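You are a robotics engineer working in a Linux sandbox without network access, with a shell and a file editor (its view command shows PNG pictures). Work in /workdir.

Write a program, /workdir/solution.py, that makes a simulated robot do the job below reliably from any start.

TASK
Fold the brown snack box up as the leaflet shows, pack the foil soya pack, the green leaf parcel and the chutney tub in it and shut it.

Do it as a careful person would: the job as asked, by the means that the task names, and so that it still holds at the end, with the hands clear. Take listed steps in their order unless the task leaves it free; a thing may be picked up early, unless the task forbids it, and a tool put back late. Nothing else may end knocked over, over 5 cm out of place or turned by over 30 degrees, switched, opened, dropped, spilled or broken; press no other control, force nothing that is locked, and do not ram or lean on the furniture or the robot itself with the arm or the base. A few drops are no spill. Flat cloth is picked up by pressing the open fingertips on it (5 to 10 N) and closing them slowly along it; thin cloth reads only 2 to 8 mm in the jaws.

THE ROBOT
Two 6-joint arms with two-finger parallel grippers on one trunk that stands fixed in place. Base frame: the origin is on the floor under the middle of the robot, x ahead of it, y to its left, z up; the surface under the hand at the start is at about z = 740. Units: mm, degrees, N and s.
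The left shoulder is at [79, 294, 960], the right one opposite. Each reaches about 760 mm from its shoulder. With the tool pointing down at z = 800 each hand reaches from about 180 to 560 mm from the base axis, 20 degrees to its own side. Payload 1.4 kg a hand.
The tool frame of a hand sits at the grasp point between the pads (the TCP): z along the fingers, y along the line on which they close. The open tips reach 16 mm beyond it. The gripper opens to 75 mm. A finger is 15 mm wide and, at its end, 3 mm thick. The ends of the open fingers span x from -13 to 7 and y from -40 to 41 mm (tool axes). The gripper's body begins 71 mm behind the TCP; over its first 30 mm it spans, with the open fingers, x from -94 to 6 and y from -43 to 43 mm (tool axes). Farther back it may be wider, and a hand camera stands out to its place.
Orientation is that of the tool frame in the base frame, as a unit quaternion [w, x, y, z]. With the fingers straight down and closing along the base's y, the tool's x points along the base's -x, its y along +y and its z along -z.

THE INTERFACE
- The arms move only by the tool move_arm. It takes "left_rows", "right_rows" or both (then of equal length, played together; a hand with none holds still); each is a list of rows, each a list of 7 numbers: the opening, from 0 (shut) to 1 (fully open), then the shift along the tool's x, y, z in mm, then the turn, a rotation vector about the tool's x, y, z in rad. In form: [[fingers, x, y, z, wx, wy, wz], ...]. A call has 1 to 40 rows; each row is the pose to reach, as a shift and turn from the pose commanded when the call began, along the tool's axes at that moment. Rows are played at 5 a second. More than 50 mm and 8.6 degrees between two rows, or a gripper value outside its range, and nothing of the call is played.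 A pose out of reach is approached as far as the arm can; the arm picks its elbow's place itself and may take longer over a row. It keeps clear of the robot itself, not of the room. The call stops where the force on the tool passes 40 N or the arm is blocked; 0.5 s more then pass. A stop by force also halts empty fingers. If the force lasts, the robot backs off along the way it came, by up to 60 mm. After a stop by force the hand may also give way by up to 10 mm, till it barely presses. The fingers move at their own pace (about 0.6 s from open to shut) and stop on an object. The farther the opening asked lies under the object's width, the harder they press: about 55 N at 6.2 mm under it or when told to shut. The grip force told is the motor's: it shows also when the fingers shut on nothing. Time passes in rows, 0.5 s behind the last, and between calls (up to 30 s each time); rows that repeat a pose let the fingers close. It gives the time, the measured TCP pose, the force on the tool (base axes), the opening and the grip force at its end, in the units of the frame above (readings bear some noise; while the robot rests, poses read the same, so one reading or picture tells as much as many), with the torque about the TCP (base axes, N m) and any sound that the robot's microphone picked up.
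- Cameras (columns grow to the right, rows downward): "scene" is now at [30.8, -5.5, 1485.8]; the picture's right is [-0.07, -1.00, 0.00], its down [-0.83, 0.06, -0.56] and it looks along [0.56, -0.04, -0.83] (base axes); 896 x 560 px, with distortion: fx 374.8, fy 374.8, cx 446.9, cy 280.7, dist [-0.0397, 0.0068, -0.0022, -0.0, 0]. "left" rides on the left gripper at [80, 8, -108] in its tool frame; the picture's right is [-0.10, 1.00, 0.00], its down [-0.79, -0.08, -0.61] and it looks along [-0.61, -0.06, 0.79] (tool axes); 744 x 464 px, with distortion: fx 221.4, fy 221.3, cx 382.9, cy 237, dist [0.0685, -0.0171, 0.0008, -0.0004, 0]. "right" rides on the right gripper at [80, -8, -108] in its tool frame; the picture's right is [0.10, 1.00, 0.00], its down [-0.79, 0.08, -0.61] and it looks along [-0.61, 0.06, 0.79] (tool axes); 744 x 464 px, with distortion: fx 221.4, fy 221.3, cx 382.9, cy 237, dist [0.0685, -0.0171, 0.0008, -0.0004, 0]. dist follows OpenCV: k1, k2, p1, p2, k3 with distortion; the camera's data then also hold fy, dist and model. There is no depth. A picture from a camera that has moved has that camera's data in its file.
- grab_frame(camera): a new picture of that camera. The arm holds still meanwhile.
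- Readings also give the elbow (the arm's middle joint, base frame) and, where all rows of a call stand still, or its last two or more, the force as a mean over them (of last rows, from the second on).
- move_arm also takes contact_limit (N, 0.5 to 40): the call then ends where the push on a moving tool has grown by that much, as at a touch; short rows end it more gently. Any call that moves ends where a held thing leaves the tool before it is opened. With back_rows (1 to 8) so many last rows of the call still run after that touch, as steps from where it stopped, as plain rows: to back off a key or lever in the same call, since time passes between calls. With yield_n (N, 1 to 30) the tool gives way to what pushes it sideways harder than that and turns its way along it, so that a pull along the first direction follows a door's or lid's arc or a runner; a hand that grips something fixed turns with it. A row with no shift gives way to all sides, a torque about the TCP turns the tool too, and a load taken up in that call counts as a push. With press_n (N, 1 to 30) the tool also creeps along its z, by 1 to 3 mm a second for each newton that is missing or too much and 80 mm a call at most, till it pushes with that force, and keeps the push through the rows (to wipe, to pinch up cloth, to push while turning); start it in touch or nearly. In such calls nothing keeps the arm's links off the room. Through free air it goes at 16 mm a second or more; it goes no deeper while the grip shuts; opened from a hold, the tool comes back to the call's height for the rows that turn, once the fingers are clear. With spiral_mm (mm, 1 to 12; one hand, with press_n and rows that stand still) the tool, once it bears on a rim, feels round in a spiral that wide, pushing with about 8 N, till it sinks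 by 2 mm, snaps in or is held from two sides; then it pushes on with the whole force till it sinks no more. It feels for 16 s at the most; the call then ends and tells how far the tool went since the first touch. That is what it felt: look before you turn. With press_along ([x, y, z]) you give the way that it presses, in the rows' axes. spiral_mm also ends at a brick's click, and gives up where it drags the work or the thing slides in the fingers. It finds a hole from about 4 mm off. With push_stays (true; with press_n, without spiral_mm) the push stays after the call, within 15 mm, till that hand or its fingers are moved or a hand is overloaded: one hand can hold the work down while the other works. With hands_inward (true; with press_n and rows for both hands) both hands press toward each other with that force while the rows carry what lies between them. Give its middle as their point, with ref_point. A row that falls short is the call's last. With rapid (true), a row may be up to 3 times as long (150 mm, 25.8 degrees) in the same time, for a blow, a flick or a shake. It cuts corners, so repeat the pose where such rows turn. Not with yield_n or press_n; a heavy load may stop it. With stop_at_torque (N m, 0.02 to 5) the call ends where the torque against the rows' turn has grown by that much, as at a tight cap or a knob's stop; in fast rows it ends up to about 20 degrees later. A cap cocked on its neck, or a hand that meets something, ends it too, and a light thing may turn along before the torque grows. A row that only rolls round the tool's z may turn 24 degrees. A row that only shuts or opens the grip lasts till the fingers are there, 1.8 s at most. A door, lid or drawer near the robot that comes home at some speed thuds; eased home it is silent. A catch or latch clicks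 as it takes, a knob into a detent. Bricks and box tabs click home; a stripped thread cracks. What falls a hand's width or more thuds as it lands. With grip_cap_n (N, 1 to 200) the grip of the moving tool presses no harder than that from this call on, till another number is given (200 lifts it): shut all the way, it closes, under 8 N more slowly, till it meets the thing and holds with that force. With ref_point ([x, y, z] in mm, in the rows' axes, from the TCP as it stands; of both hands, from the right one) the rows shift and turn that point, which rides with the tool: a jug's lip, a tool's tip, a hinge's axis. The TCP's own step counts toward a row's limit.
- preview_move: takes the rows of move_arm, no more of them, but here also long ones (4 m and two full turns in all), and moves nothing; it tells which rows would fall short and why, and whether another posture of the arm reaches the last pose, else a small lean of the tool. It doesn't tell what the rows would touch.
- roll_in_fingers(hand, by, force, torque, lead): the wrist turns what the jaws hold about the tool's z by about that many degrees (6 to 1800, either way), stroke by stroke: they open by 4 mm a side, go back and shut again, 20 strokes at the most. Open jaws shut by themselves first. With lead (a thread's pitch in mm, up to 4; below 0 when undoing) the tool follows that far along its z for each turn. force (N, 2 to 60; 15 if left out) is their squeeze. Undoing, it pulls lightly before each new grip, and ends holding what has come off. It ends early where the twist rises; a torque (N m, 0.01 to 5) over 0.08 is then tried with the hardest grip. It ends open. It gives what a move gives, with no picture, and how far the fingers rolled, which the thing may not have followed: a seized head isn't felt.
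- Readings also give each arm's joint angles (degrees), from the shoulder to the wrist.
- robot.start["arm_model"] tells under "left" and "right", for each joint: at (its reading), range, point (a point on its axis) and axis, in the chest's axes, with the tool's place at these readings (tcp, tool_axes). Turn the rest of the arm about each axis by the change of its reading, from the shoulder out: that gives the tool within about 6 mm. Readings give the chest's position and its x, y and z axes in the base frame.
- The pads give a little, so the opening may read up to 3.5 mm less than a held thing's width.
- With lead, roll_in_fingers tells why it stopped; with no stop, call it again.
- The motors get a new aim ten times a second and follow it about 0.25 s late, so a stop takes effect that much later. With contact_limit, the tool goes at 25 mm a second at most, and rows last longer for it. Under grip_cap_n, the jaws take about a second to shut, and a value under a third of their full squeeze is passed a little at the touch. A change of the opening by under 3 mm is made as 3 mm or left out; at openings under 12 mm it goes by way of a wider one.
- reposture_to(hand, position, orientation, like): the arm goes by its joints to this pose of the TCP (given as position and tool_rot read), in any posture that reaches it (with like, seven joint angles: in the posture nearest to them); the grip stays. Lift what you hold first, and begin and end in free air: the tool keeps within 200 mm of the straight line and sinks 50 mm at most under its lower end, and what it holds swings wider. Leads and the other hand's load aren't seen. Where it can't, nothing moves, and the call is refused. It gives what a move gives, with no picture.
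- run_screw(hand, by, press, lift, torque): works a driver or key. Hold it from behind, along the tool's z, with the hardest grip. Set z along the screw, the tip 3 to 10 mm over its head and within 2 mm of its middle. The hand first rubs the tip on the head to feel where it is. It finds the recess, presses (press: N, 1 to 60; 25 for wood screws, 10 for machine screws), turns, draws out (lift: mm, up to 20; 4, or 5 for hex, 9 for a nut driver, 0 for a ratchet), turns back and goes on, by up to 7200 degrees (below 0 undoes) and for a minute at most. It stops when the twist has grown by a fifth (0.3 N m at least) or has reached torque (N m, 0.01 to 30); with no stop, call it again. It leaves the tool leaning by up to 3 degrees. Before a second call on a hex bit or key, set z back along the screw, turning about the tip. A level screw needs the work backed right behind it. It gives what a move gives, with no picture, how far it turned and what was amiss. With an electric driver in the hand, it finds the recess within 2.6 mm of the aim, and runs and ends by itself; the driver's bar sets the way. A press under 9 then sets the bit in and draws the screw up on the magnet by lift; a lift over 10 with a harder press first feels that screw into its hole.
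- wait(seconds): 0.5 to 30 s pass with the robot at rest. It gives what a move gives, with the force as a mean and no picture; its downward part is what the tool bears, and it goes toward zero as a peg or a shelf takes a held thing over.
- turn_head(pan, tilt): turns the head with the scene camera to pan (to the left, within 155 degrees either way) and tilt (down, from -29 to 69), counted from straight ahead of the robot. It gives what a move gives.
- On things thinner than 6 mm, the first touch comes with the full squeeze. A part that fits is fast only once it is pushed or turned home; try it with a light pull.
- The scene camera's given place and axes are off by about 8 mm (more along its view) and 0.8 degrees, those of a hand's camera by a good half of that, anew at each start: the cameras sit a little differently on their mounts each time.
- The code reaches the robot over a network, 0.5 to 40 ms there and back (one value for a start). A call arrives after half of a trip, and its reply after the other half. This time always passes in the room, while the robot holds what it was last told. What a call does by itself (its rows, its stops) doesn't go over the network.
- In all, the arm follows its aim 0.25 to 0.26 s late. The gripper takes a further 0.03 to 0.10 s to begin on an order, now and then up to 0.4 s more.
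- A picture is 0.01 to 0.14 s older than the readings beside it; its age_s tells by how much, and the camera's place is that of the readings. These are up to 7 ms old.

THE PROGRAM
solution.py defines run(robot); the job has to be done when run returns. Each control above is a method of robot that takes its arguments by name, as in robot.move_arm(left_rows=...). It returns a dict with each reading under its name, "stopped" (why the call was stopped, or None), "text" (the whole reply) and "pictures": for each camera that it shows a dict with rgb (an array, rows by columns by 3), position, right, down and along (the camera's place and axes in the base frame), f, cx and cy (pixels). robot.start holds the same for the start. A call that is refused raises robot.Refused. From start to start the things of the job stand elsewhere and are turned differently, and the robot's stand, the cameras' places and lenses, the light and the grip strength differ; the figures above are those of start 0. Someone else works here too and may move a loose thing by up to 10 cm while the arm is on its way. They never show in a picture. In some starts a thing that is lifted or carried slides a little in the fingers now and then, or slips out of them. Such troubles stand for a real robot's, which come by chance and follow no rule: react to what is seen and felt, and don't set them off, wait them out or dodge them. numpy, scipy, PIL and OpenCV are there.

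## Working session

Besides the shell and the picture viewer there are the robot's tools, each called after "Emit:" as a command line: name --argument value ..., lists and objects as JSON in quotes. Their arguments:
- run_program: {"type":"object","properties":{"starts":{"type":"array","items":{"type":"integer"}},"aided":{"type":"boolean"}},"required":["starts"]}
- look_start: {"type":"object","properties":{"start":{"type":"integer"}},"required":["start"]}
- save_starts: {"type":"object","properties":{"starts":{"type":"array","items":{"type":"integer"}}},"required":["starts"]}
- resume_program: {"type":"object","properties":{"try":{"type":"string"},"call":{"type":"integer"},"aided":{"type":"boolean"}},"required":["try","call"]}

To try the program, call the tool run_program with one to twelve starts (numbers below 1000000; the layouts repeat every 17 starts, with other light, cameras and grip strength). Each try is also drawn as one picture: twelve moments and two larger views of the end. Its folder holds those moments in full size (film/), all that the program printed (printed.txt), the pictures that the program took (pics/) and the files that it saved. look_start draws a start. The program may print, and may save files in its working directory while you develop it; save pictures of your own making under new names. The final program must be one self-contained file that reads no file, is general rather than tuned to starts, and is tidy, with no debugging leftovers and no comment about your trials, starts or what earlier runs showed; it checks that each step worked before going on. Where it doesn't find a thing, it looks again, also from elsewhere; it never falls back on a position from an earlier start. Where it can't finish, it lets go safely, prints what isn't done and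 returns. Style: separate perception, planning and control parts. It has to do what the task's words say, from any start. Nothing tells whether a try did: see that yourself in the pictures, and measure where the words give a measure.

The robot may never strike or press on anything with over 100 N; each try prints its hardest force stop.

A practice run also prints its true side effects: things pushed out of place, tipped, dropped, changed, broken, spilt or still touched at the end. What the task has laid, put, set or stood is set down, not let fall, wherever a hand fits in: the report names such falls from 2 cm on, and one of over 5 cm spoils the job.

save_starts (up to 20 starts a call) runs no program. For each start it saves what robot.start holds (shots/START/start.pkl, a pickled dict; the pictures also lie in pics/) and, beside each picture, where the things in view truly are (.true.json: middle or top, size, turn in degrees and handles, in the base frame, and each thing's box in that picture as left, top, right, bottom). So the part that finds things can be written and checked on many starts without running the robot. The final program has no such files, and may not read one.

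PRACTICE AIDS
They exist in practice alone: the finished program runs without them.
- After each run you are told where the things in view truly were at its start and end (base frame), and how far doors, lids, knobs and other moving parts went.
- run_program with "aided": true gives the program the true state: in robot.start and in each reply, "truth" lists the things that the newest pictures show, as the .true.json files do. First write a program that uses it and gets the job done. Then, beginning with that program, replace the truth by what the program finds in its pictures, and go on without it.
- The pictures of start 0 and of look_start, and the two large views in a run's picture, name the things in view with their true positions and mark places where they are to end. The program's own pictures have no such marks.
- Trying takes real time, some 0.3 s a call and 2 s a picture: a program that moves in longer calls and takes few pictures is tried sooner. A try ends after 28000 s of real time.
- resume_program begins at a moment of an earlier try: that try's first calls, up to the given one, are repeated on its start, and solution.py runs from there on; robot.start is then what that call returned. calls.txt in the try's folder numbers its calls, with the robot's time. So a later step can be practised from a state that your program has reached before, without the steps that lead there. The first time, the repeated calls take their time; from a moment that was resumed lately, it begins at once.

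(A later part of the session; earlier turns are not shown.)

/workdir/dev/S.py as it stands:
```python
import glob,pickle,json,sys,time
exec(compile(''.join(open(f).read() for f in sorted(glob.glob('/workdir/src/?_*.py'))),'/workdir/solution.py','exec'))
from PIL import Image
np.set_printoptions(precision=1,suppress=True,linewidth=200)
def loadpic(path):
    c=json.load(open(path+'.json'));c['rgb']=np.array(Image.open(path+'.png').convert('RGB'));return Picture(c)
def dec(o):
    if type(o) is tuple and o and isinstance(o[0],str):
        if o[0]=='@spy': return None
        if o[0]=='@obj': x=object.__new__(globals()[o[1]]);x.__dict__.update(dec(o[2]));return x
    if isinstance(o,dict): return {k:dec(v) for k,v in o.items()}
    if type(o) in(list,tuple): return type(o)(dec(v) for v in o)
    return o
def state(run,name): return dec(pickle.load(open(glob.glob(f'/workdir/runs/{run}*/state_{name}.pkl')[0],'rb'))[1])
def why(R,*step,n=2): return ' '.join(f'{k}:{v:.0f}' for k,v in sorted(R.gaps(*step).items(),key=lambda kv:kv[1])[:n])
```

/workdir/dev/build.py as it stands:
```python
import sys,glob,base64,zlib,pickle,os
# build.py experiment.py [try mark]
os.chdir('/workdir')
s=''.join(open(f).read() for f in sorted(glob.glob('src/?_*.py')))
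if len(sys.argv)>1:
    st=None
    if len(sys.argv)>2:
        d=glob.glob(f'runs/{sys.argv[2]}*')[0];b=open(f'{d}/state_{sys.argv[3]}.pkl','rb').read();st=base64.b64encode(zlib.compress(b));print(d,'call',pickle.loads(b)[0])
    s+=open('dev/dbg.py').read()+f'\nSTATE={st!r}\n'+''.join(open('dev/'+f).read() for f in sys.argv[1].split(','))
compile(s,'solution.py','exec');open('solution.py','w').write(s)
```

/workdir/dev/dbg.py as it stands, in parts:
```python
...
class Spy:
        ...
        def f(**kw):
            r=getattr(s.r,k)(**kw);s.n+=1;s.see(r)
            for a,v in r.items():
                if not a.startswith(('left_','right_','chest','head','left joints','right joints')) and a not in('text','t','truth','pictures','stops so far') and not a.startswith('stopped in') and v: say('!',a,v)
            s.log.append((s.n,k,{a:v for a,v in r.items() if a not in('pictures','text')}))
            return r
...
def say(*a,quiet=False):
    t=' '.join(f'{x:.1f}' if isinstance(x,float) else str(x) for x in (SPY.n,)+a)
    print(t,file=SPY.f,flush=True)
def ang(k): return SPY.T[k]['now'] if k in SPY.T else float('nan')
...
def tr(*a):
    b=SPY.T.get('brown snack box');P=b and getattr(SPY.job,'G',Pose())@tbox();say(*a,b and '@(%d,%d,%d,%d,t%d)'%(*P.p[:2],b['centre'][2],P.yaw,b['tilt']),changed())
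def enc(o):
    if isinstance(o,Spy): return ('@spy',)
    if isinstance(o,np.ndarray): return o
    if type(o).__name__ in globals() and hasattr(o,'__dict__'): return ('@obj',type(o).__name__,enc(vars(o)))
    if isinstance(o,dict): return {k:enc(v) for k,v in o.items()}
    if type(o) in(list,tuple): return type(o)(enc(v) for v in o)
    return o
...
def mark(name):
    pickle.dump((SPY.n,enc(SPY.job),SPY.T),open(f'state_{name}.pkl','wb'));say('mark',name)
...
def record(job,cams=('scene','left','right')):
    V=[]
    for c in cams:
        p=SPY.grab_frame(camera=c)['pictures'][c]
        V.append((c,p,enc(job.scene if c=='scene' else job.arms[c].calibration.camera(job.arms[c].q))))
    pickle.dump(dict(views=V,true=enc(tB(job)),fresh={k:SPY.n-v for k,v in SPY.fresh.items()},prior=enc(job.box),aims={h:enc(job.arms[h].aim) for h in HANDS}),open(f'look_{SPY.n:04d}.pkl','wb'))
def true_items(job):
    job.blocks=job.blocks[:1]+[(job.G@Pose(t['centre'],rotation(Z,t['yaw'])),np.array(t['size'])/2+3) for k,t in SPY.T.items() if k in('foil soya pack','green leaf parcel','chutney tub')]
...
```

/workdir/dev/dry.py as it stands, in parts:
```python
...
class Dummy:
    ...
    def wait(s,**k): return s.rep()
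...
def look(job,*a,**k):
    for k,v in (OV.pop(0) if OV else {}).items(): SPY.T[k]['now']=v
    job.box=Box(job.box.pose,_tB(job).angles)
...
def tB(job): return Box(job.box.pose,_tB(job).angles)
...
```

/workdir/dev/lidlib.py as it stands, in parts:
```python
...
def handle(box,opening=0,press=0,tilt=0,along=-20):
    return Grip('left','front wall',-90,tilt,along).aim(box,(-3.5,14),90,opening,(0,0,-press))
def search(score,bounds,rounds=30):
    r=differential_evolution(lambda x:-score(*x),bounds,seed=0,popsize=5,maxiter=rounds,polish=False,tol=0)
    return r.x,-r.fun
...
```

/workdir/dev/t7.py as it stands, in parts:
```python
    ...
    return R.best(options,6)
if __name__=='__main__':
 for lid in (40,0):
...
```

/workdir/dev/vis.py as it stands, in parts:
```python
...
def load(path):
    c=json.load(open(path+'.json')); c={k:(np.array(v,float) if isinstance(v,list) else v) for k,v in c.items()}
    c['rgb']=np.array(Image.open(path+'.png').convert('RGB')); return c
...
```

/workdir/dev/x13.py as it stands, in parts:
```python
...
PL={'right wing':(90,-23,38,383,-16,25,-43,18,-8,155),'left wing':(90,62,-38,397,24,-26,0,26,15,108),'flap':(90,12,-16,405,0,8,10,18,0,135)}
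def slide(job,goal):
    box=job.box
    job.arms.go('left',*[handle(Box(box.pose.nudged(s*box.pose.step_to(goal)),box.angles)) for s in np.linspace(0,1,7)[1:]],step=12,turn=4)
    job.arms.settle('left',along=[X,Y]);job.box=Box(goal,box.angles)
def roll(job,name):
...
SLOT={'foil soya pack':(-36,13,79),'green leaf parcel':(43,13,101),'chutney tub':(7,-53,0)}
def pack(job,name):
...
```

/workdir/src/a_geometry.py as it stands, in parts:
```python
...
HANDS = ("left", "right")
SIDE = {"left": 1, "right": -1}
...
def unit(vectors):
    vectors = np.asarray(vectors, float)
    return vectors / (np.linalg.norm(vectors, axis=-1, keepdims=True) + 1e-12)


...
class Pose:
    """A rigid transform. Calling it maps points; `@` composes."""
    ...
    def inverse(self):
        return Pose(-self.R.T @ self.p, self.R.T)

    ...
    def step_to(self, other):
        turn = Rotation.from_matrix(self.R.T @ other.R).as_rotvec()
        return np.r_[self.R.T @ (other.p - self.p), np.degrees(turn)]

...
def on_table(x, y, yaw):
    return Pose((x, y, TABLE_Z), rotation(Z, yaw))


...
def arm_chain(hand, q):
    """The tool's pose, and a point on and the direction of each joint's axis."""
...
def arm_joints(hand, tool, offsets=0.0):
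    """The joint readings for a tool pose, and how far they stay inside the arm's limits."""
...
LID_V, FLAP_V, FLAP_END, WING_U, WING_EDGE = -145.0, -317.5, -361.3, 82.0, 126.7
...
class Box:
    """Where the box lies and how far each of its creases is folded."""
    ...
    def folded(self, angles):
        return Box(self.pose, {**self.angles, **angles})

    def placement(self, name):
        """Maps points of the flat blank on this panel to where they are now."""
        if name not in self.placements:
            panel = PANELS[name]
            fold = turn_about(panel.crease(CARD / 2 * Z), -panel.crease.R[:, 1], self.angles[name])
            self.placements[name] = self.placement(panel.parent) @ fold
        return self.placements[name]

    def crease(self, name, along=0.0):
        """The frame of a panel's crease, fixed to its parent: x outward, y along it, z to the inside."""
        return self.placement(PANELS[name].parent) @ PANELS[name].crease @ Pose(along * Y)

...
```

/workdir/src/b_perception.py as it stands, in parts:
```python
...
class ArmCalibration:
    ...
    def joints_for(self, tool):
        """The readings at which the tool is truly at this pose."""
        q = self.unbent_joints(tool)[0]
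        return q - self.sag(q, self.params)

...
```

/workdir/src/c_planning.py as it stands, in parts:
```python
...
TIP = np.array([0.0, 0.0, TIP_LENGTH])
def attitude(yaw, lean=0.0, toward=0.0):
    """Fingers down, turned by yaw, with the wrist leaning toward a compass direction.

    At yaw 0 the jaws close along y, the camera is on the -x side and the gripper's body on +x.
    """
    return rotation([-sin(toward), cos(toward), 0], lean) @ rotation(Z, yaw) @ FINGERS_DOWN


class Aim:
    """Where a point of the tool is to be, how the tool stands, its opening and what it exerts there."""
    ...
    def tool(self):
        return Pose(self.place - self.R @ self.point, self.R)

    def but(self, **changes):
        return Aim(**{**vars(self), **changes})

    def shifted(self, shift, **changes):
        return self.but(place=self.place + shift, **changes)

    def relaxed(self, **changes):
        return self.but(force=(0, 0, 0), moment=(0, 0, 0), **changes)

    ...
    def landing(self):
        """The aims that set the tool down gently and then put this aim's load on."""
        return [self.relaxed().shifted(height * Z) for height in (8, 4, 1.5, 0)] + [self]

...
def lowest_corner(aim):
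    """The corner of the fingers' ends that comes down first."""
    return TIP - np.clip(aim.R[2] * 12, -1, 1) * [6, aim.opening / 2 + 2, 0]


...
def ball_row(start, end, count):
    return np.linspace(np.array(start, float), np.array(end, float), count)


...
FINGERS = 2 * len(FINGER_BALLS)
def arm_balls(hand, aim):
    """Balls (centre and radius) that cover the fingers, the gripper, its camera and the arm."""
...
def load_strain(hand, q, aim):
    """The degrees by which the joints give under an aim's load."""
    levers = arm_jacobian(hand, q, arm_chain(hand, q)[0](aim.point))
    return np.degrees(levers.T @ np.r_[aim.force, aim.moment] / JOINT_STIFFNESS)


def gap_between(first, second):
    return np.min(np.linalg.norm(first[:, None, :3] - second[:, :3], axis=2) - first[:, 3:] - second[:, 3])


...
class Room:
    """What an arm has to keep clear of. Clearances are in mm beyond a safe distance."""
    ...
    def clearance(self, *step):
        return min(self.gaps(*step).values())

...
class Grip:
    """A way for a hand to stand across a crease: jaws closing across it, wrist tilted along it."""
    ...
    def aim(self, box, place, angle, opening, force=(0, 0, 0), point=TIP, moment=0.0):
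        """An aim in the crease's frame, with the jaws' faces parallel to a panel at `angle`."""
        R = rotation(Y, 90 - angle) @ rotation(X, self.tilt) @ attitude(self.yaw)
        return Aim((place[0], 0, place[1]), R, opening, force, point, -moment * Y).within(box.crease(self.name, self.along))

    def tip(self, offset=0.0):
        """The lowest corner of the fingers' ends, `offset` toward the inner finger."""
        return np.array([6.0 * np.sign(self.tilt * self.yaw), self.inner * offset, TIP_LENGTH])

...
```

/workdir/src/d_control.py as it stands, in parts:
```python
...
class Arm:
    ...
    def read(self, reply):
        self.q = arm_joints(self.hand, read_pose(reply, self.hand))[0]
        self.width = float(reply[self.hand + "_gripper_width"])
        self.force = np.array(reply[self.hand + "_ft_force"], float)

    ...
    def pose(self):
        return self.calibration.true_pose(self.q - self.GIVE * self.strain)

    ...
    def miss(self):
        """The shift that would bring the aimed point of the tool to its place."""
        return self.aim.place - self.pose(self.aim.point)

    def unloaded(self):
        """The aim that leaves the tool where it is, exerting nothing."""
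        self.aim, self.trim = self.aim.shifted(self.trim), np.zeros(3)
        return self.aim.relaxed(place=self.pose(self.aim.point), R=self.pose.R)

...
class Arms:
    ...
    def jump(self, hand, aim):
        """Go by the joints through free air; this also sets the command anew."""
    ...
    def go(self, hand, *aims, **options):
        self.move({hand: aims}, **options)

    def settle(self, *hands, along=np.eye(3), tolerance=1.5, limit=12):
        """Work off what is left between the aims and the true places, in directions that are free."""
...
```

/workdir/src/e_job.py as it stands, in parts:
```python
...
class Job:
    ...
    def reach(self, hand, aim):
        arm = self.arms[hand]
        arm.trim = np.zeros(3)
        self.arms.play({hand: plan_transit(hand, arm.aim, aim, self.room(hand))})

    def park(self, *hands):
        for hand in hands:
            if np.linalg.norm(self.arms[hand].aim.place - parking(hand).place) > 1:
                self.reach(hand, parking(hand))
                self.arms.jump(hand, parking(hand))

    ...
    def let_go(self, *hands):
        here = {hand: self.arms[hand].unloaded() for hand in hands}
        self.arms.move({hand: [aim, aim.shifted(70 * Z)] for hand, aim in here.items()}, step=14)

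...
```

View /workdir/runs/059_start6/film.png

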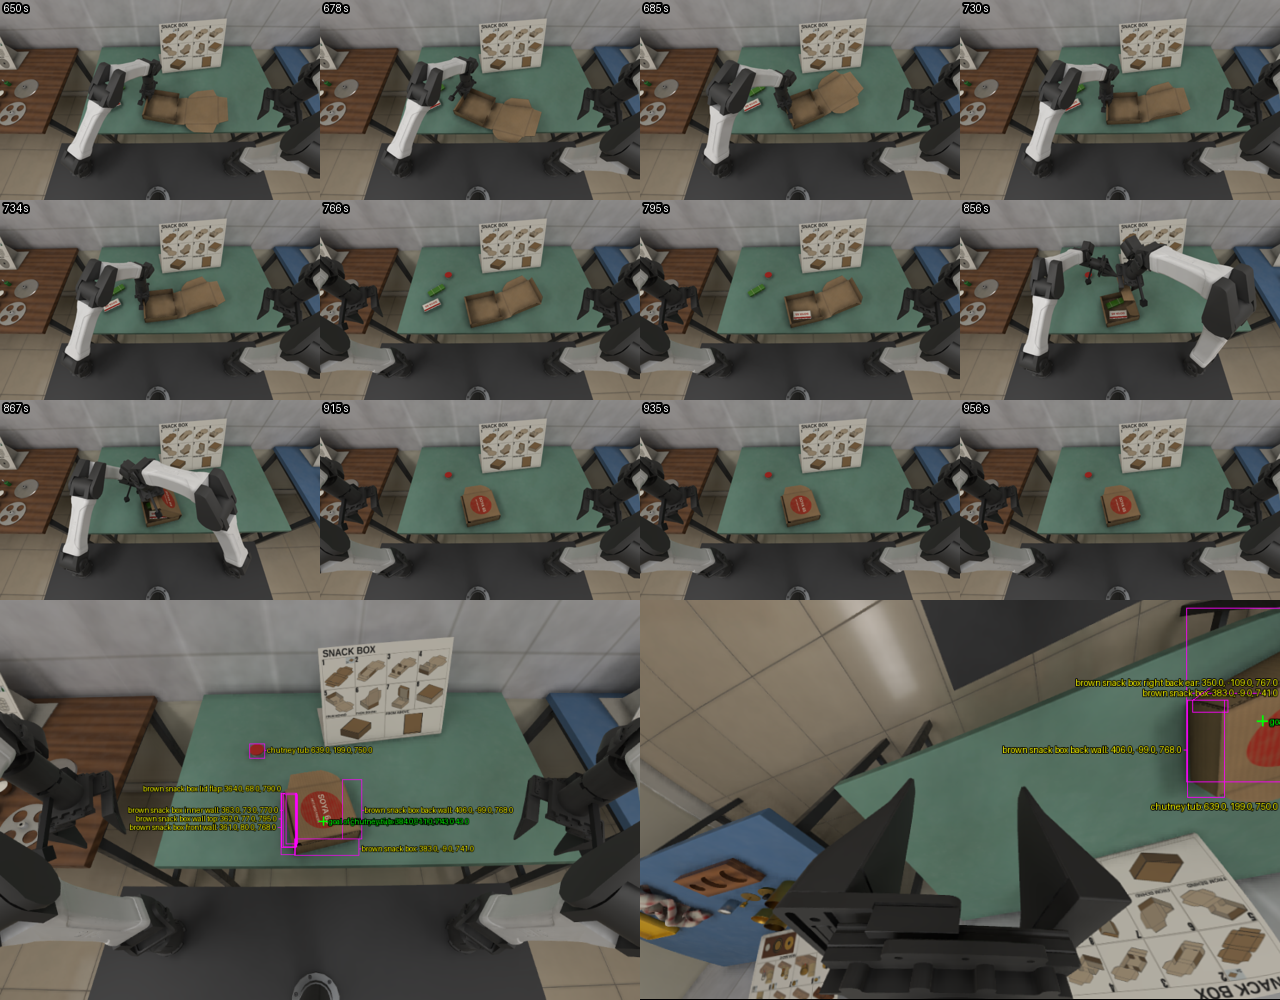

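```bash
cd /workdir/dev; cat > x14.py <<'EOF'
PL['flap']=(90,12,-16,405,0,8,10,18,0,120)
def on_lid(g,box,bw,lid,back,angle,opening,push=0,down=0,inward=0):
    face=box.crease('back wall',g.along).inverse()@box.folded({'back wall':bw,'lid':lid}).placement('lid')
    return g.aim(box,face((0,FLAP_V+back,0))[::2],angle,opening,face.R@[0,0,push]+[inward,0,-down],g.tip(-opening/2))
def way(g,box,top):
    bw=box.angles['back wall']
    W=[g.aim(box,(r,25),45,75,point=g.tip(-37.5)) for r in (235,190)]
    W+=[on_lid(g,box,*k) for k in ((bw,0,26,45,75),(50,3,28,45,75),(75,7,28,55,75,.5),(90,14,28,70,75,1),(90,30,28,80,75,1,1),(90,45,30,90,75,1,1),(90,58,32,102,75,1,.5),(90,68,35,top,75,1,.5))]
    T=[on_lid(g,box,90,68,35,top,w,1,1,f) for w,f in((62,1),(50,2.5),(41,4),(34,5))]+[on_lid(g,box,90,l,35,top,w,1,d,f) for l,w,d,f in((73,36,2,5),(77,38,3,4),(80,46,4,0))]
    return W,T
def pin(box,u,lean,heading,roll):
    h=box.pose.yaw+heading;a=Aim(box.pose((u,88,56)),attitude(h+roll,lean,h),14,-14*Z);return a.but(point=lowest_corner(a))
def close(job):
    A=job.arms;box=job.box;R=job.room();flat=Box(box.pose)
    def room(tilt,along,top,*p):
        W,T=way(Grip('right','back wall',90,tilt,along),box,top);h=pin(box,*p);R.other_arm=None
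        c=[R.clearance('left',h,flat,()),R.clearance('right',W[1],flat,())];R.other_arm=arm_balls('left',h)
        return c+[R.clearance('right',a,flat,()) for a in (W[-1],T[-1])]
    p,s=search(lambda *p:min(*room(*p),15)+(p[2]-108)/2-abs(p[1]-p[3])/10,[(-35,35),(-45,45),(95,115),(-60,60),(35,70),(50,130),(80,280)]);say(p,s,np.round(room(*p)))
    g=Grip('right','back wall',90,*p[:2]);W,T=way(g,box,p[2]);h=pin(box,*p[3:])
    A.go('left',A['left'].aim.but(opening=14),grip_cap_n=200)
    job.reach('left',h.relaxed().shifted(40*Z));A.settle('left');A.go('left',*h.landing(),step=14);tr('pinned',A['left'].miss())
    job.reach('right',W[0].shifted(box.pose.R@[0,-40,0]))
    for a in W: A.go('right',a,step=14,grip_cap_n=15);tr('sweep',A['right'].miss())
    record(job);mark('up')
    for a in T: A.go('right',a,step=8,hold=1);tr('tuck',A['right'].miss(),A['right'].width)
    mark('tucked')
    a=A['left'].unloaded();A.go('left',a,a.shifted(box.pose.R@[0,30,15]),step=14);job.box=tB(job);job.park('left');tr('left off')
    V=[on_lid(g,box,90,85,40,97,70,0,5),on_lid(g,box,90,90,45,90,75,0,5)]
    for a in V: A.go('right',a,step=8,hold=1);tr('close',A['right'].miss(),A['right'].width)
    for p in (8,14):
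        A.go('right',V[-1].but(force=-p*Z),hold=3);tr('press',p,A['right'].miss(),ang('BW'),ang('LID'))
    mark('pressed')
    job.let_go('right');tr('off',ang('BW'),ang('LID'));job.box=tB(job);job.park('right')
    for k in range(2): A.robot.wait(seconds=20);job.look();say(ang('BW'),ang('LID'),ang('FL'),ang('LW'),ang('LS'))
def experiment(job):
    A=job.arms;job.box=tB(job);true_items(job)
    roll(job,'flap')
    slide(job,on_table(390,-25,0));h=handle(job.box,40);A.go('left',h,h,h,h.shifted(60*Z),step=14);job.park('left');job.look();mark('open')
    for n in list(SLOT)[:2]: pack(job,n)
    mark('packed');close(job)
EOF
python build.py lidlib.py,x13.py,x14.py 055 right_wing; time python dry.py , FL=62
```

```text
runs/055_start6 call 377
377 [211.  64.  56. 183.  56.  31.  12. 197.  73.  63. 197.  73. 204.  73. 190.  60.]
394 mark flap
399 mark open
399 foil soya pack -10
416 [ 20.6 311.9  10. ] 119.0 0
416 green leaf parcel -10
435 [129.8 300.8  10. ] 126.0 0
435 mark packed
435 [ 35.  -15.1 114.6  57.3  65.4  80.5 258.8] 11.0 [35. 36. 17. 16.]
453 mark up
460 mark tucked
467 mark pressed
471 24.4 1.7 62.0 88.8 88.8
472 24.4 1.7 62.0 88.8 88.8
472 mark end

real	0m7.399s
user	0m7.296s
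sys	0m0.098s
```

Emit:
resume_program --try "055_start6" --call 377 --aided true

```text
start 6: the program ran to its end; ended at 888 s after 90 calls; force stops 0; side effects: snack box roll is still touched; snack box lid is still touched; picture: runs/060_start6/film.png
truly, at the start (base frame, mm): brown snack box middle [414.0, -35.0, 741.0], turned 146.0 degrees; foil soya pack middle [343.0, 250.0, 750.0], turned 120.0 degrees; brown snack box inside top [413.0, -37.0, 743.0], turned 146.0 degrees; green leaf parcel middle [519.0, 263.0, 750.0], turned 127.0 degrees; chutney tub middle [639.0, 199.0, 750.0], turned -158.0 degrees; brown snack box right back ear middle [254.0, -69.0, 741.0], turned to 0.0 degrees (shut 90.0, open 0.0); brown snack box right side middle [321.0, 29.0, 741.0], turned to 0.0 degrees (shut 90.0, open 0.0); brown snack box back wall middle [347.0, -133.0, 741.0], turned to -0.0 degrees (shut 90.0, open 0.0); brown snack box right lid wing middle [197.0, -171.0, 741.0], turned to 0.0 degrees (shut 90.0, open 0.0); brown snack box right front ear middle [387.0, 126.0, 741.0], turned to -0.0 degrees (shut 90.0, open 0.0); brown snack box lid middle [284.0, -226.0, 741.0], turned to -0.0 degrees (shut 90.0, open 0.0); brown snack box left back ear middle [441.0, -196.0, 741.0], turned to 0.0 degrees (shut 90.0, open 0.0); brown snack box front wall middle [481.0, 62.0, 741.0], turned to -0.0 degrees (shut 90.0, open 0.0); brown snack box left side middle [507.0, -99.0, 741.0], turned to -0.0 degrees (shut 90.0, open 0.0); brown snack box left lid wing middle [366.0, -287.0, 741.0], turned to 0.0 degrees (shut 90.0, open 0.0); brown snack box wall top middle [498.0, 87.0, 741.0], turned to -0.0 degrees (shut 90.0, open 0.0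)
truly, at the end (base frame, mm): brown snack box middle [384.0, -34.0, 741.0], turned 179.0 degrees; foil soya pack middle [350.0, -17.0, 753.0], turned 78.0 degrees; brown snack box inside top [383.0, -36.0, 743.0], turned 179.0 degrees; green leaf parcel middle [427.0, -18.0, 753.0], turned 100.0 degrees; chutney tub middle [639.0, 199.0, 750.0], turned -158.0 degrees; brown snack box lid flap middle [385.0, 40.0, 876.0], turned to 62.2 degrees (shut 90.0, open 0.0); brown snack box wall top middle [385.0, 54.0, 795.0], turned to 78.8 degrees (shut 90.0, open 0.0); brown snack box front wall middle [385.0, 57.0, 768.0], turned to 90.1 degrees (shut 90.0, open 0.0); brown snack box inner wall middle [385.0, 50.0, 770.0], turned to 100.3 degrees (shut 90.0, open 0.0); brown snack box lid middle [383.0, -52.0, 841.0], turned to 57.2 degrees (shut 90.0, open 0.0); brown snack box left lid wing middle [466.0, -40.0, 825.0], turned to 88.8 degrees (shut 90.0, open 0.0); brown snack box right lid wing middle [301.0, -36.0, 825.0], turned to 87.5 degrees (shut 90.0, open 0.0); brown snack box left side middle [471.0, -36.0, 768.0], turned to 88.8 degrees (shut 90.0, open 0.0); brown snack box right front ear middle [328.0, 55.0, 769.0], turned to 89.7 degrees (shut 90.0, open 0.0); brown snack box right side middle [296.0, -32.0, 768.0], turned to 88.8 degrees (shut 90.0, open 0.0); brown snack box left back ear middle [439.0, -124.0, 769.0], turned to 90.0 degrees (shut 90.0, open 0.0)
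truly, parts that move: brown snack box right back ear turns from 90 (shut) to 0 (open) degrees: 0 at the start, 0 to 90.7 on the way, 90.7 at the end; brown snack box right side turns from 90 (shut) to 0 (open) degrees: 0 at the start, 0 to 88.9 on the way, 88.8 at the end; brown snack box back wall turns from 90 (shut) to 0 (open) degrees: -0 at the start, -0 to 43.7 on the way, 43.7 at the end; brown snack box right lid wing turns from 90 (shut) to 0 (open) degrees: 0 at the start, 0 to 154.3 on the way, 87.5 at the end; brown snack box right front ear turns from 90 (shut) to 0 (open) degrees: -0 at the start, -0 to 89.7 on the way, 89.7 at the end; brown snack box lid turns from 90 (shut) to 0 (open) degrees: -0 at the start, -0.4 to 57.2 on the way, 57.2 at the end; brown snack box left back ear turns from 90 (shut) to 0 (open) degrees: 0 at the start, 0 to 90 on the way, 90 at the end; brown snack box front wall turns from 90 (shut) to 0 (open) degrees: -0 at the start, -0 to 90.3 on the way, 90.1 at the end
```

```bash
bash /workdir/dev/L | sed -n '/mark flap/,$p'
```

```text
398 mark flap
403 look @(388,-23,741,0,t0) 
403 mark open
403 foil soya pack -10
410 grip 53.3 @(388,-23,741,0,t0) 
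423 set [-1.   0.7  0.7] @(388,-23,741,0,t0) 
428 look @(388,-23,741,0,t0) 
428 [-33.3  16.4  13. ] 79.0 0
428 green leaf parcel -10
440 grip 38.7 @(388,-23,741,0,t0) 
447 set [-0.6  0.2  0.2] @(388,-23,741,0,t0) 
452 look @(389,-23,741,0,t0) 
452 [42.7 16.7 13. ] 101.0 0
452 mark packed
452 [ 32.9 -19.2 114.1  47.9  66.8  80.9 262.5] 11.2 [31. 34. 15. 15.]
456 pinned [ 1.9  2.4 -3.9] @(388,-23,741,0,t0) 
458 sweep [1.4 1.1 1.7] @(389,-23,741,0,t0) 
459 sweep [ 3.2 -1.   0.8] @(389,-23,741,0,t0) BW=37
460 sweep [0.7 0.9 0.8] @(389,-23,741,0,t0) BW=44 LID=6
461 sweep [-0.5  1.4  1.6] @(389,-23,742,0,t0) LID=9
462 sweep [-1.4 -0.9 -1.4] @(389,-23,741,0,t0) LID=12
463 sweep [ 0.1 -1.3  0.3] @(389,-23,742,0,t0) 
464 sweep [0.6 1.  1.4] @(389,-23,741,0,t0) LID=29
465 sweep [1.6 2.2 3.3] @(389,-23,741,0,t0) LID=44
466 sweep [ 1.3 -1.   1.2] @(389,-23,741,0,t0) LID=57
467 ! right hand out of reach, approached as far as the arm can row 1 (row 1: the arm would meet the other arm; short by 11.0 mm and 4.0 degrees)
467 Stopped('right hand out of reach, approached as far as the arm can') ["experiment:mark('packed');close(job)", "close:for a in W: A.go('right',a,step=14,grip_cap_n=15);tr('sweep'", 'go:self.move({hand: aims}, **options)', 'move:self.play({hand: path[1:] + path[-1:] * hold for hand, path ', 'play:raise (Slipped if slipped else Stopped)(trouble)']
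467 end @(389,-23,741,0,t0) 
467 mark end
```

```bash
cd /workdir/dev; cat > x15.py <<'EOF'
def experiment(job):
    A=job.arms;rng=np.random.default_rng(1);D=[]
    for h in HANDS: A.jump(h,Aim((330,260*SIDE[h],930),attitude(0)))
    R=Room({h:A[h].calibration for h in HANDS})
    def row(h,a):
        s=A[h].command.step_to(a.tool);return [a.opening/75,*s[:3].tolist(),*np.radians(s[3:]).tolist()]
    while len(D)<450:
        c=rng.uniform([300,-120,800],[480,120,900])
        rnd=lambda h:attitude(rng.uniform(-130,130),rng.uniform(0,70),SIDE[h]*90+rng.uniform(-150,150))
        l=Aim(c,rnd('left'),75);r=Aim(c+rng.normal(size=3)*[40,20,50],rnd('right'),75);d=unit(rng.normal(size=3)*.4-Y)
        if R.clearance('left',l)<5: continue
        LB=arm_balls('left',l);G=[(t,gap_between(LB,arm_balls('right',r.shifted(t*d)))) for t in range(360,-1,-20)]
        k=next((i for i,(t,g) in enumerate(G) if g<-5),None);f=[t for t,g in G[:k or 0] if g>95]
        if not f: continue
        far,near=r.shifted(f[-1]*d),r.shifted(G[k][0]*d)
        if min(R.clearance('right',a) for a in(far,near))<5: continue
        try: rep=SPY.r.preview_move(left_rows=[row('left',l)]*2,right_rows=[row('right',far),row('right',near)])
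        except SPY.Refused as e: say(e);continue
        D.append((enc(l),enc(far),enc(near),rep['text']))
        if len(D)<3: say(rep['text'][:700])
    pickle.dump(D,open('guard.pkl','wb'))
EOF
python build.py x15.py
```

```text
(no output)
```

Emit:
run_program --starts '[6]' --aided true

```text
start 6: the program ran to its end; ended at 17 s after 452 calls; force stops 0; side effects: none; picture: runs/061_start6/film.png
truly, at the start (base frame, mm): brown snack box middle [414.0, -35.0, 741.0], turned 146.0 degrees; foil soya pack middle [343.0, 250.0, 750.0], turned 120.0 degrees; brown snack box inside top [413.0, -37.0, 743.0], turned 146.0 degrees; green leaf parcel middle [519.0, 263.0, 750.0], turned 127.0 degrees; chutney tub middle [639.0, 199.0, 750.0], turned -158.0 degrees; brown snack box right back ear middle [254.0, -69.0, 741.0], turned to 0.0 degrees (shut 90.0, open 0.0); brown snack box right side middle [321.0, 29.0, 741.0], turned to 0.0 degrees (shut 90.0, open 0.0); brown snack box back wall middle [347.0, -133.0, 741.0], turned to -0.0 degrees (shut 90.0, open 0.0); brown snack box right lid wing middle [197.0, -171.0, 741.0], turned to 0.0 degrees (shut 90.0, open 0.0); brown snack box right front ear middle [387.0, 126.0, 741.0], turned to -0.0 degrees (shut 90.0, open 0.0); brown snack box lid middle [284.0, -226.0, 741.0], turned to -0.0 degrees (shut 90.0, open 0.0); brown snack box left back ear middle [441.0, -196.0, 741.0], turned to 0.0 degrees (shut 90.0, open 0.0); brown snack box front wall middle [481.0, 62.0, 741.0], turned to -0.0 degrees (shut 90.0, open 0.0); brown snack box left side middle [507.0, -99.0, 741.0], turned to -0.0 degrees (shut 90.0, open 0.0); brown snack box left lid wing middle [366.0, -287.0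, 741.0], turned to 0.0 degrees (shut 90.0, open 0.0); brown snack box wall top middle [498.0, 87.0, 741.0], turned to -0.0 degrees (shut 90.0, open 0.0)
truly, at the end (base frame, mm): brown snack box middle [414.0, -35.0, 741.0], turned 146.0 degrees; foil soya pack middle [343.0, 250.0, 750.0], turned 120.0 degrees; brown snack box inside top [413.0, -37.0, 743.0], turned 146.0 degrees; green leaf parcel middle [519.0, 263.0, 750.0], turned 127.0 degrees; chutney tub middle [639.0, 199.0, 750.0], turned -158.0 degrees; brown snack box left lid wing middle [366.0, -287.0, 741.0], turned to 0.0 degrees (shut 90.0, open 0.0); brown snack box lid middle [284.0, -226.0, 741.0], turned to -0.0 degrees (shut 90.0, open 0.0); brown snack box lid flap middle [222.0, -316.0, 741.0], turned to 0.0 degrees (shut 90.0, open 0.0); brown snack box left back ear middle [441.0, -196.0, 741.0], turned to 0.0 degrees (shut 90.0, open 0.0); brown snack box back wall middle [347.0, -133.0, 741.0], turned to -0.0 degrees (shut 90.0, open 0.0); brown snack box right front ear middle [387.0, 126.0, 741.0], turned to -0.0 degrees (shut 90.0, open 0.0); brown snack box right lid wing middle [197.0, -171.0, 741.0], turned to 0.0 degrees (shut 90.0, open 0.0); brown snack box right back ear middle [254.0, -69.0, 741.0], turned to 0.0 degrees (shut 90.0, open 0.0); brown snack box right side middle [321.0, 29.0, 741.0], turned to 0.0 degrees (shut 90.0, open 0.0); brown snack box left side middle [507.0, -99.0, 741.0], turned to -0.0 degrees (shut 90.0, open 0.0); brown snack box inner wall middle [514.0, 111.0, 741.0], turned to -0.0 degrees (shut 90.0, open 0.0)
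truly, parts that move: brown snack box right back ear turns from 90 (shut) to 0 (open) degrees: 0 at the start, 0 to 0 on the way, 0 at the end; brown snack box right side turns from 90 (shut) to 0 (open) degrees: 0 at the start, 0 to 0 on the way, 0 at the end; brown snack box back wall turns from 90 (shut) to 0 (open) degrees: -0 at the start, -0 to -0 on the way, -0 at the end; brown snack box right lid wing turns from 90 (shut) to 0 (open) degrees: 0 at the start, 0 to 0 on the way, 0 at the end; brown snack box right front ear turns from 90 (shut) to 0 (open) degrees: -0 at the start, -0 to -0 on the way, -0 at the end; brown snack box lid turns from 90 (shut) to 0 (open) degrees: -0 at the start, -0 to -0 on the way, -0 at the end; brown snack box left back ear turns from 90 (shut) to 0 (open) degrees: 0 at the start, 0 to 0 on the way, 0 at the end; brown snack box front wall turns from 90 (shut) to 0 (open) degrees: -0 at the start, -0 to -0 on the way, -0 at the end
```

```bash
bash /workdir/dev/L | head -30
```

```text
/workdir/runs/061_start6
2 every row is in reach
2 right hand would fall short: row 2 (row 2: the arm would meet the other arm; short by 40.0 mm and 0.0 degrees; another posture of the arm reaches the last pose)
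2 end @(414,-35,741,-33,t0) 
2 mark end
```

```bash
cd /workdir/dev; cat > guard.py <<'EOF'
from S import *
import collections
D=[(dec(a),dec(b),dec(c),t) for a,b,c,t in pickle.load(open('../runs/061_start6/guard.pkl','rb'))]
print(collections.Counter(re.sub(r'[\d.]+ (mm|deg)','N',t)[:110] for *_,t in D).most_common(8))
B=[];F=[]
for l,far,near,t in D:
    m=re.match(r'right hand would fall short: row 2 \(row 2: the arm would meet the other arm; short by ([\d.]+) mm',t)
    if m: B.append((l,near.shifted(float(m[1])*unit(far.place-near.place))))
    elif t.startswith('every'): F.append((l,near))
part=['finger']*FINGERS+['body']*9+['motor']*3+['mount']*4+['cam']+['wrist']*3+['fore']*6+['upper']*5
def closest(l,r):
    a,b=arm_balls('left',l),arm_balls('right',r);d=np.linalg.norm(a[:,None,:3]-b[:,:3],axis=2)-a[:,3:]-b[:,3];i,j=np.unravel_index(d.argmin(),d.shape);return d.min(),tuple(sorted((part[i],part[j])))
if __name__=='__main__':
    print(len(B),len(F))
    G=collections.defaultdict(list)
    for l,r in B: g,p=closest(l,r);G[p].append(g)
    for p,g in G.items(): print(p,len(g),np.percentile(g,[0,50,100]))
    print(collections.Counter(closest(l,r)[1] for l,r in F))
    print(sorted(set(float(m[1]) for *_,t in D for m in [re.search(r'short by ([\d.]+)',t)] if m))[:30])
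EOF
python guard.py
```

```text
[('every row is in reach', 305), ('right hand would fall short: row 2 (row 2: the arm would meet the other arm; short by N and Nrees; another pos', 144), ("right hand would fall short: row 1, 2 (row 1: the arm would meet the robot's body; short by N and Nrees; anoth", 1)]
144 305
('body', 'wrist') 17 [-8.1 16.7 30. ]
('cam', 'wrist') 17 [-11.6   6.7  10.8]
('finger', 'finger') 28 [-10.2   6.   21.2]
('finger', 'wrist') 34 [-2.1 15.  26.9]
('finger', 'mount') 2 [5.3 6.1 7. ]
('body', 'cam') 4 [-8.   1.4  5.6]
('body', 'finger') 12 [-13.3  -3.4  11.3]
('motor', 'wrist') 1 [25.5 25.5 25.5]
('finger', 'motor') 6 [-6.7  2.8 20.5]
('mount', 'wrist') 1 [2.6 2.6 2.6]
('wrist', 'wrist') 10 [11.2 22.  33.7]
('body', 'motor') 1 [18.8 18.8 18.8]
('cam', 'motor') 2 [-14.5  -3.7   7. ]
('cam', 'mount') 1 [3.5 3.5 3.5]
('body', 'body') 1 [-4.5 -4.5 -4.5]
('cam', 'finger') 5 [-7.1  5.7  8. ]
('fore', 'wrist') 1 [10.9 10.9 10.9]
('cam', 'cam') 1 [-6.8 -6.8 -6.8]
Counter({('finger', 'finger'): 136, ('body', 'finger'): 58, ('cam', 'finger'): 41, ('body', 'cam'): 24, ('cam', 'wrist'): 15, ('cam', 'motor'): 9, ('cam', 'cam'): 9, ('finger', 'mount'): 3, ('finger', 'motor'): 3, ('cam', 'mount'): 3, ('body', 'body'): 3, ('body', 'mount'): 1})
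[4.0, 5.0, 6.0, 7.0, 8.0, 9.0, 10.0, 11.0, 12.0, 13.0, 14.0, 15.0, 16.0, 17.0, 19.0, 20.0, 21.0, 22.0, 23.0, 24.0, 25.0, 26.0, 27.0, 28.0, 29.0, 30.0, 31.0, 32.0, 33.0, 34.0]
```

```bash
cd /workdir/dev; cat > guard2.py <<'EOF'
from guard import *
from scipy.optimize import least_squares
def frames(h,a):
    _, (_, sh, el, kn, wr, _), ax = arm_chain(h, arm_joints(h, a.tool)[0]);e=unit(wr-kn)
    b=arm_balls(h,a);k=len(b)-14
    return np.vstack([b[:k],b[k+3:]]),Pose(kn,np.stack([e,unit(np.cross(e,ax[1])),ax[1]*SIDE[h]],1))
PB=[(frames('left',l),frames('right',r)) for l,r in B];PF=[(frames('left',l),frames('right',r)) for l,r in F]
def g(x,P):
    W=x.reshape(-1,4)
    return np.array([gap_between(*[np.vstack([b,np.c_[f(W[:,:3]),W[:,3]]]) for b,f in p]) for p in P])
x0=np.array([0,0,0,42, 37,40,0,39, 74,60,0,36.,74,20,0,34])
r=least_squares(lambda x:np.r_[g(x,PB)-2,np.minimum(g(x,PF)+5,0),(x-x0)/8],x0,loss='soft_l1',f_scale=3)
print(r.x.reshape(-1,4),np.percentile(g(r.x,PB),[0,5,25,50,75,95,100]))
j=state('060','end')
for h in HANDS: print(h,j.arms[h].q)
box=j.box;h=box.pose.yaw+80.9;a=Aim(box.pose((47.9,88,56)),attitude(h+262.5,66.8,h),14,-14*Z)
q=j.arms['left'].calibration.joints_for(a.tool);print(load_strain('left',q,a))
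r=j.arms['right'].command
for s in (0,1.1):
    c=arm_chain('left',q+s*load_strain('left',q,a))[0]
    for o in (14,75): print(s,o,closest(Aim(c(TIP),c.R,o),Aim(r(TIP),r.R,75)))
print(closest(a,j.arms['right'].aim))
EOF
python guard2.py
```

```text
[('every row is in reach', 305), ('right hand would fall short: row 2 (row 2: the arm would meet the other arm; short by N and Nrees; another pos', 144), ("right hand would fall short: row 1, 2 (row 1: the arm would meet the robot's body; short by N and Nrees; anoth", 1)]
[[  4.   -1.2 -13.6  41.5]
 [ 52.9  63.   -2.7  31.6]
 [ 77.9  73.3 -10.6  23.3]
 [ 77.6  23.1  -4.8  22.2]] [-14.5 -10.1  -2.4   1.3   4.1   9.9  15.8]
left [11.5 63.8 69.8 48.4 22.6 -4.9]
right [ 57.1  37.1  78.6  52.  122.3  51. ]
[ 0.   4.   1.6 -4.  13.4 -3.3]
0 14 (np.float64(59.54643057458139), ('upper', 'wrist'))
0 75 (np.float64(59.54643057458139), ('upper', 'wrist'))
1.1 14 (np.float64(56.09252219625844), ('upper', 'wrist'))
1.1 75 (np.float64(56.09252219625844), ('upper', 'wrist'))
(np.float64(62.45204369502284), ('fore', 'wrist'))
```

```bash
cd /workdir/dev; python - <<'EOF'
s=open('x15.py').read()
s=s.replace("c=rng.uniform([300,-120,800],[480,120,900])","c=rng.uniform([280,-160,780],[500,160,850])").replace("r=Aim(c+rng.normal(size=3)*[40,20,50]","r=Aim(c+rng.normal(size=3)*[80,20,80]+[0,100,0]").replace("range(360,-1,-20)","range(460,-1,-20)").replace("g<-5","g<-12").replace("len(D)<450","len(D)<330")
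s=s.replace("        try: rep","""        b=arm_balls('right',near);dd=np.linalg.norm(LB[:,None,:3]-b[:,:3],axis=2)-LB[:,3:]-b[:,3];m=max(np.unravel_index(dd.argmin(),dd.shape))
        if m<len(b)-14 or (m<len(b)-11 and rng.random()<.85): continue
        try: rep""").replace("default_rng(1)","default_rng(2)").replace("rng.uniform(-150,150)","rng.uniform(-180,180)")
open('x15.py','w').write(s)
EOF
python build.py x15.py
```

```text
(no output)
```

Emit:
run_program --starts '[6]' --aided true

```text
start 6: the program ran to its end; ended at 195 s after 332 calls; force stops 0; side effects: none; picture: runs/062_start6/film.png
truly, at the start (base frame, mm): brown snack box middle [414.0, -35.0, 741.0], turned 146.0 degrees; foil soya pack middle [343.0, 250.0, 750.0], turned 120.0 degrees; brown snack box inside top [413.0, -37.0, 743.0], turned 146.0 degrees; green leaf parcel middle [519.0, 263.0, 750.0], turned 127.0 degrees; chutney tub middle [639.0, 199.0, 750.0], turned -158.0 degrees; brown snack box right back ear middle [254.0, -69.0, 741.0], turned to 0.0 degrees (shut 90.0, open 0.0); brown snack box right side middle [321.0, 29.0, 741.0], turned to 0.0 degrees (shut 90.0, open 0.0); brown snack box back wall middle [347.0, -133.0, 741.0], turned to -0.0 degrees (shut 90.0, open 0.0); brown snack box right lid wing middle [197.0, -171.0, 741.0], turned to 0.0 degrees (shut 90.0, open 0.0); brown snack box right front ear middle [387.0, 126.0, 741.0], turned to -0.0 degrees (shut 90.0, open 0.0); brown snack box lid middle [284.0, -226.0, 741.0], turned to -0.0 degrees (shut 90.0, open 0.0); brown snack box left back ear middle [441.0, -196.0, 741.0], turned to 0.0 degrees (shut 90.0, open 0.0); brown snack box front wall middle [481.0, 62.0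, 741.0], turned to -0.0 degrees (shut 90.0, open 0.0); brown snack box left side middle [507.0, -99.0, 741.0], turned to -0.0 degrees (shut 90.0, open 0.0); brown snack box left lid wing middle [366.0, -287.0, 741.0], turned to 0.0 degrees (shut 90.0, open 0.0); brown snack box wall top middle [498.0, 87.0, 741.0], turned to -0.0 degrees (shut 90.0, open 0.0)
truly, at the end (base frame, mm): brown snack box middle [414.0, -35.0, 741.0], turned 146.0 degrees; foil soya pack middle [343.0, 250.0, 750.0], turned 120.0 degrees; brown snack box inside top [413.0, -37.0, 743.0], turned 146.0 degrees; green leaf parcel middle [519.0, 263.0, 750.0], turned 127.0 degrees; chutney tub middle [639.0, 199.0, 750.0], turned -158.0 degrees; brown snack box left lid wing middle [366.0, -287.0, 741.0], turned to 0.0 degrees (shut 90.0, open 0.0); brown snack box lid middle [284.0, -226.0, 741.0], turned to -0.0 degrees (shut 90.0, open 0.0); brown snack box lid flap middle [222.0, -316.0, 741.0], turned to 0.0 degrees (shut 90.0, open 0.0); brown snack box left back ear middle [441.0, -196.0, 741.0], turned to 0.0 degrees (shut 90.0, open 0.0); brown snack box back wall middle [347.0, -133.0, 741.0], turned to -0.0 degrees (shut 90.0, open 0.0); brown snack box right front ear middle [387.0, 126.0, 741.0], turned to -0.0 degrees (shut 90.0, open 0.0); brown snack box right lid wing middle [197.0, -171.0, 741.0], turned to 0.0 degrees (shut 90.0, open 0.0); brown snack box right back ear middle [254.0, -69.0, 741.0], turned to 0.0 degrees (shut 90.0, open 0.0); brown snack box right side middle [321.0, 29.0, 741.0], turned to 0.0 degrees (shut 90.0, open 0.0); brown snack box inner wall middle [514.0, 111.0, 741.0], turned to -0.0 degrees (shut 90.0, open 0.0); brown snack box left side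 middle [507.0, -99.0, 741.0], turned to -0.0 degrees (shut 90.0, open 0.0)
truly, parts that move: brown snack box right back ear turns from 90 (shut) to 0 (open) degrees: 0 at the start, 0 to 0 on the way, 0 at the end; brown snack box right side turns from 90 (shut) to 0 (open) degrees: 0 at the start, 0 to 0 on the way, 0 at the end; brown snack box back wall turns from 90 (shut) to 0 (open) degrees: -0 at the start, -0 to -0 on the way, -0 at the end; brown snack box right lid wing turns from 90 (shut) to 0 (open) degrees: 0 at the start, 0 to 0 on the way, 0 at the end; brown snack box right front ear turns from 90 (shut) to 0 (open) degrees: -0 at the start, -0 to -0 on the way, -0 at the end; brown snack box lid turns from 90 (shut) to 0 (open) degrees: -0 at the start, -0 to -0 on the way, -0 at the end; brown snack box left back ear turns from 90 (shut) to 0 (open) degrees: 0 at the start, 0 to 0 on the way, 0 at the end; brown snack box front wall turns from 90 (shut) to 0 (open) degrees: -0 at the start, -0 to -0 on the way, -0 at the end
```

```bash
cd /workdir/dev; sed -i "s#pickle.load(open('../runs/061_start6/guard.pkl','rb'))#sum((pickle.load(open(f,'rb')) for f in glob.glob('../runs/*/guard.pkl')),[])#; /most_common/d; /sorted(set/d" guard.py; python guard.py
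```

```text
451 325
('body', 'wrist') 28 [-8.1 14.5 30. ]
('cam', 'wrist') 39 [-22.5   4.   13.1]
('finger', 'finger') 48 [-10.2   8.   45.3]
('finger', 'wrist') 108 [-8.4 14.4 29.9]
('finger', 'mount') 3 [ 5.3  7.  21.4]
('body', 'cam') 6 [-8.   4.7 20.8]
('body', 'finger') 17 [-13.3  -1.5  13. ]
('motor', 'wrist') 12 [ 9.7 20.6 30. ]
('finger', 'motor') 7 [-6.7  4.6 20.5]
('mount', 'wrist') 1 [2.6 2.6 2.6]
('wrist', 'wrist') 31 [ 7.3 21.9 35.7]
('body', 'motor') 2 [13.6 16.2 18.8]
('cam', 'motor') 2 [-14.5  -3.7   7. ]
('cam', 'mount') 1 [3.5 3.5 3.5]
('body', 'body') 1 [-4.5 -4.5 -4.5]
('cam', 'finger') 23 [-8.1  5.8 53.2]
('fore', 'wrist') 61 [-10.1  13.6  63.8]
('cam', 'cam') 2 [-6.8  1.6 10. ]
('finger', 'fore') 35 [-5.6  5.6 52.9]
('upper', 'wrist') 11 [ 1.1 22.7 58.6]
('cam', 'fore') 6 [-17.9  -1.3  19.9]
('body', 'fore') 3 [ 0.8 13.2 32.1]
('finger', 'upper') 2 [-11.4   5.2  21.8]
('body', 'upper') 1 [4.6 4.6 4.6]
('fore', 'motor') 1 [21. 21. 21.]
Counter({('finger', 'finger'): 136, ('body', 'finger'): 58, ('cam', 'finger'): 41, ('cam', 'wrist'): 28, ('body', 'cam'): 24, ('cam', 'motor'): 9, ('cam', 'cam'): 9, ('cam', 'fore'): 6, ('finger', 'mount'): 3, ('finger', 'motor'): 3, ('cam', 'mount'): 3, ('body', 'body'): 3, ('body', 'mount'): 1, ('cam', 'upper'): 1})
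```

```bash
cd /workdir/dev; cat > guard2.py <<'EOF'
from guard import *
from scipy.optimize import least_squares
def frames(h,a):
    _, (_, sh, el, kn, wr, _), ax = arm_chain(h, arm_joints(h, a.tool)[0])
    fr=lambda p,q:np.c_[unit(q-p),unit(np.cross(q-p,ax[1])),ax[1]*SIDE[h],p]
    return arm_balls(h,a)[:-14],np.array([fr(sh,el),fr(el,kn),fr(kn,wr),np.c_[a.tool.R,a.tool.p]])
def pack(L): return [[np.array(x) for x in zip(*[frames(h,p[i]) for p in L])] for i,h in enumerate(HANDS)]
PB,PF=pack(B),pack(F)
CAP=[(0,6,[0,0,0,45,264,0,0,50]),(1,6,[0,55,0,45,252,0,0,40]),(1,3,[0,0,0,45,60,55,0,45]),(2,3,[0,0,0,42,53,63,0,32]),(2,3,[78,73,0,28,78,20,0,28])]
def g(x,P):
    S=[]
    for b,f in P:
        L=[b]
        for (k,n,_),c in zip(CAP,x.reshape(-1,8)):
            w=ball_row(c[:4],c[4:],n);L.append(np.concatenate([np.einsum('nij,mj->nmi',f[:,k],np.c_[w[:,:3],np.ones(n)]),np.broadcast_to(w[:,3:],(len(b),n,1))],2))
        S.append(np.concatenate(L,1))
    a,b=S;d=np.sqrt((a[...,:3]**2).sum(2)[:,:,None]+(b[...,:3]**2).sum(2)[:,None]-2*a[...,:3]@b[...,:3].transpose(0,2,1))-a[...,3:]-b[:,None,:,3]
    return d.min((1,2))
x0=np.array([c[2] for c in CAP],float).ravel()
r=least_squares(lambda x:np.r_[g(x,PB)-2,np.minimum(g(x,PF)+5,0),(x-x0)/15],x0,loss='soft_l1',f_scale=6,max_nfev=25)
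e=g(r.x,PB);print(r.x.reshape(-1,8),np.percentile(e,[0,5,25,50,75,95,98,100]))
for i in np.argsort(-e)[:8]: print(round(e[i]),closest(*B[i])[1],*[arm_joints(h,a.tool)[0].round() for h,a in zip(HANDS,B[i])])
EOF
time python guard2.py
```

```text
[[ -9.8  24.2  25.9  43.7 286.2   3.8   6.3  65.1]
 [ -9.4  73.3  21.9  33.3 257.6   0.9  -5.   43.2]
 [-52.1 -15.6   7.3  49.3  34.   43.3 -38.9  49. ]
 [ -3.1 -27.8 -41.    8.1  56.4  65.4   0.6  33.6]
 [ 83.8  80.1 -13.8  16.7  64.8  28.7 -11.3   3.7]] [-20.6  -9.9  -1.2   1.8   4.8  10.2  12.4  17.4]
17 ('finger', 'wrist') [22. 35. 88. 60. 75. 12.] [39. 57. 67. 56. 90. 22.]
15 ('finger', 'wrist') [ 43.  42.  74.  58.  91. -55.] [ 59.   5. 107.  56. 127.  92.]
14 ('cam', 'wrist') [ 27.  43.  78.  58.  86. 107.] [ 39.  26. 102.  57.  89. -67.]
14 ('finger', 'wrist') [ 47.   1. 155. -35. 121.  48.] [ 51.  26.  94.  65. 150.  -4.]
14 ('finger', 'wrist') [ 63.  49.  68.  41.  94. -40.] [ -5. -17. 127.  49.  64. -84.]
13 ('body', 'wrist') [ 42.  34. 101.  33. 120.  -9.] [ 43.   8. 112.  43.  96. -22.]
13 ('finger', 'wrist') [ 47.  34. 100.  46. 125.  50.] [ 66.   3. 118.  51. 123.  -3.]
13 ('finger', 'wrist') [47. 46. 69. 32. 98. 13.] [ 59.   0. 114.  62. 143. -20.]
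real	0m17.901s
user	0m17.595s
sys	0m2.366s
```

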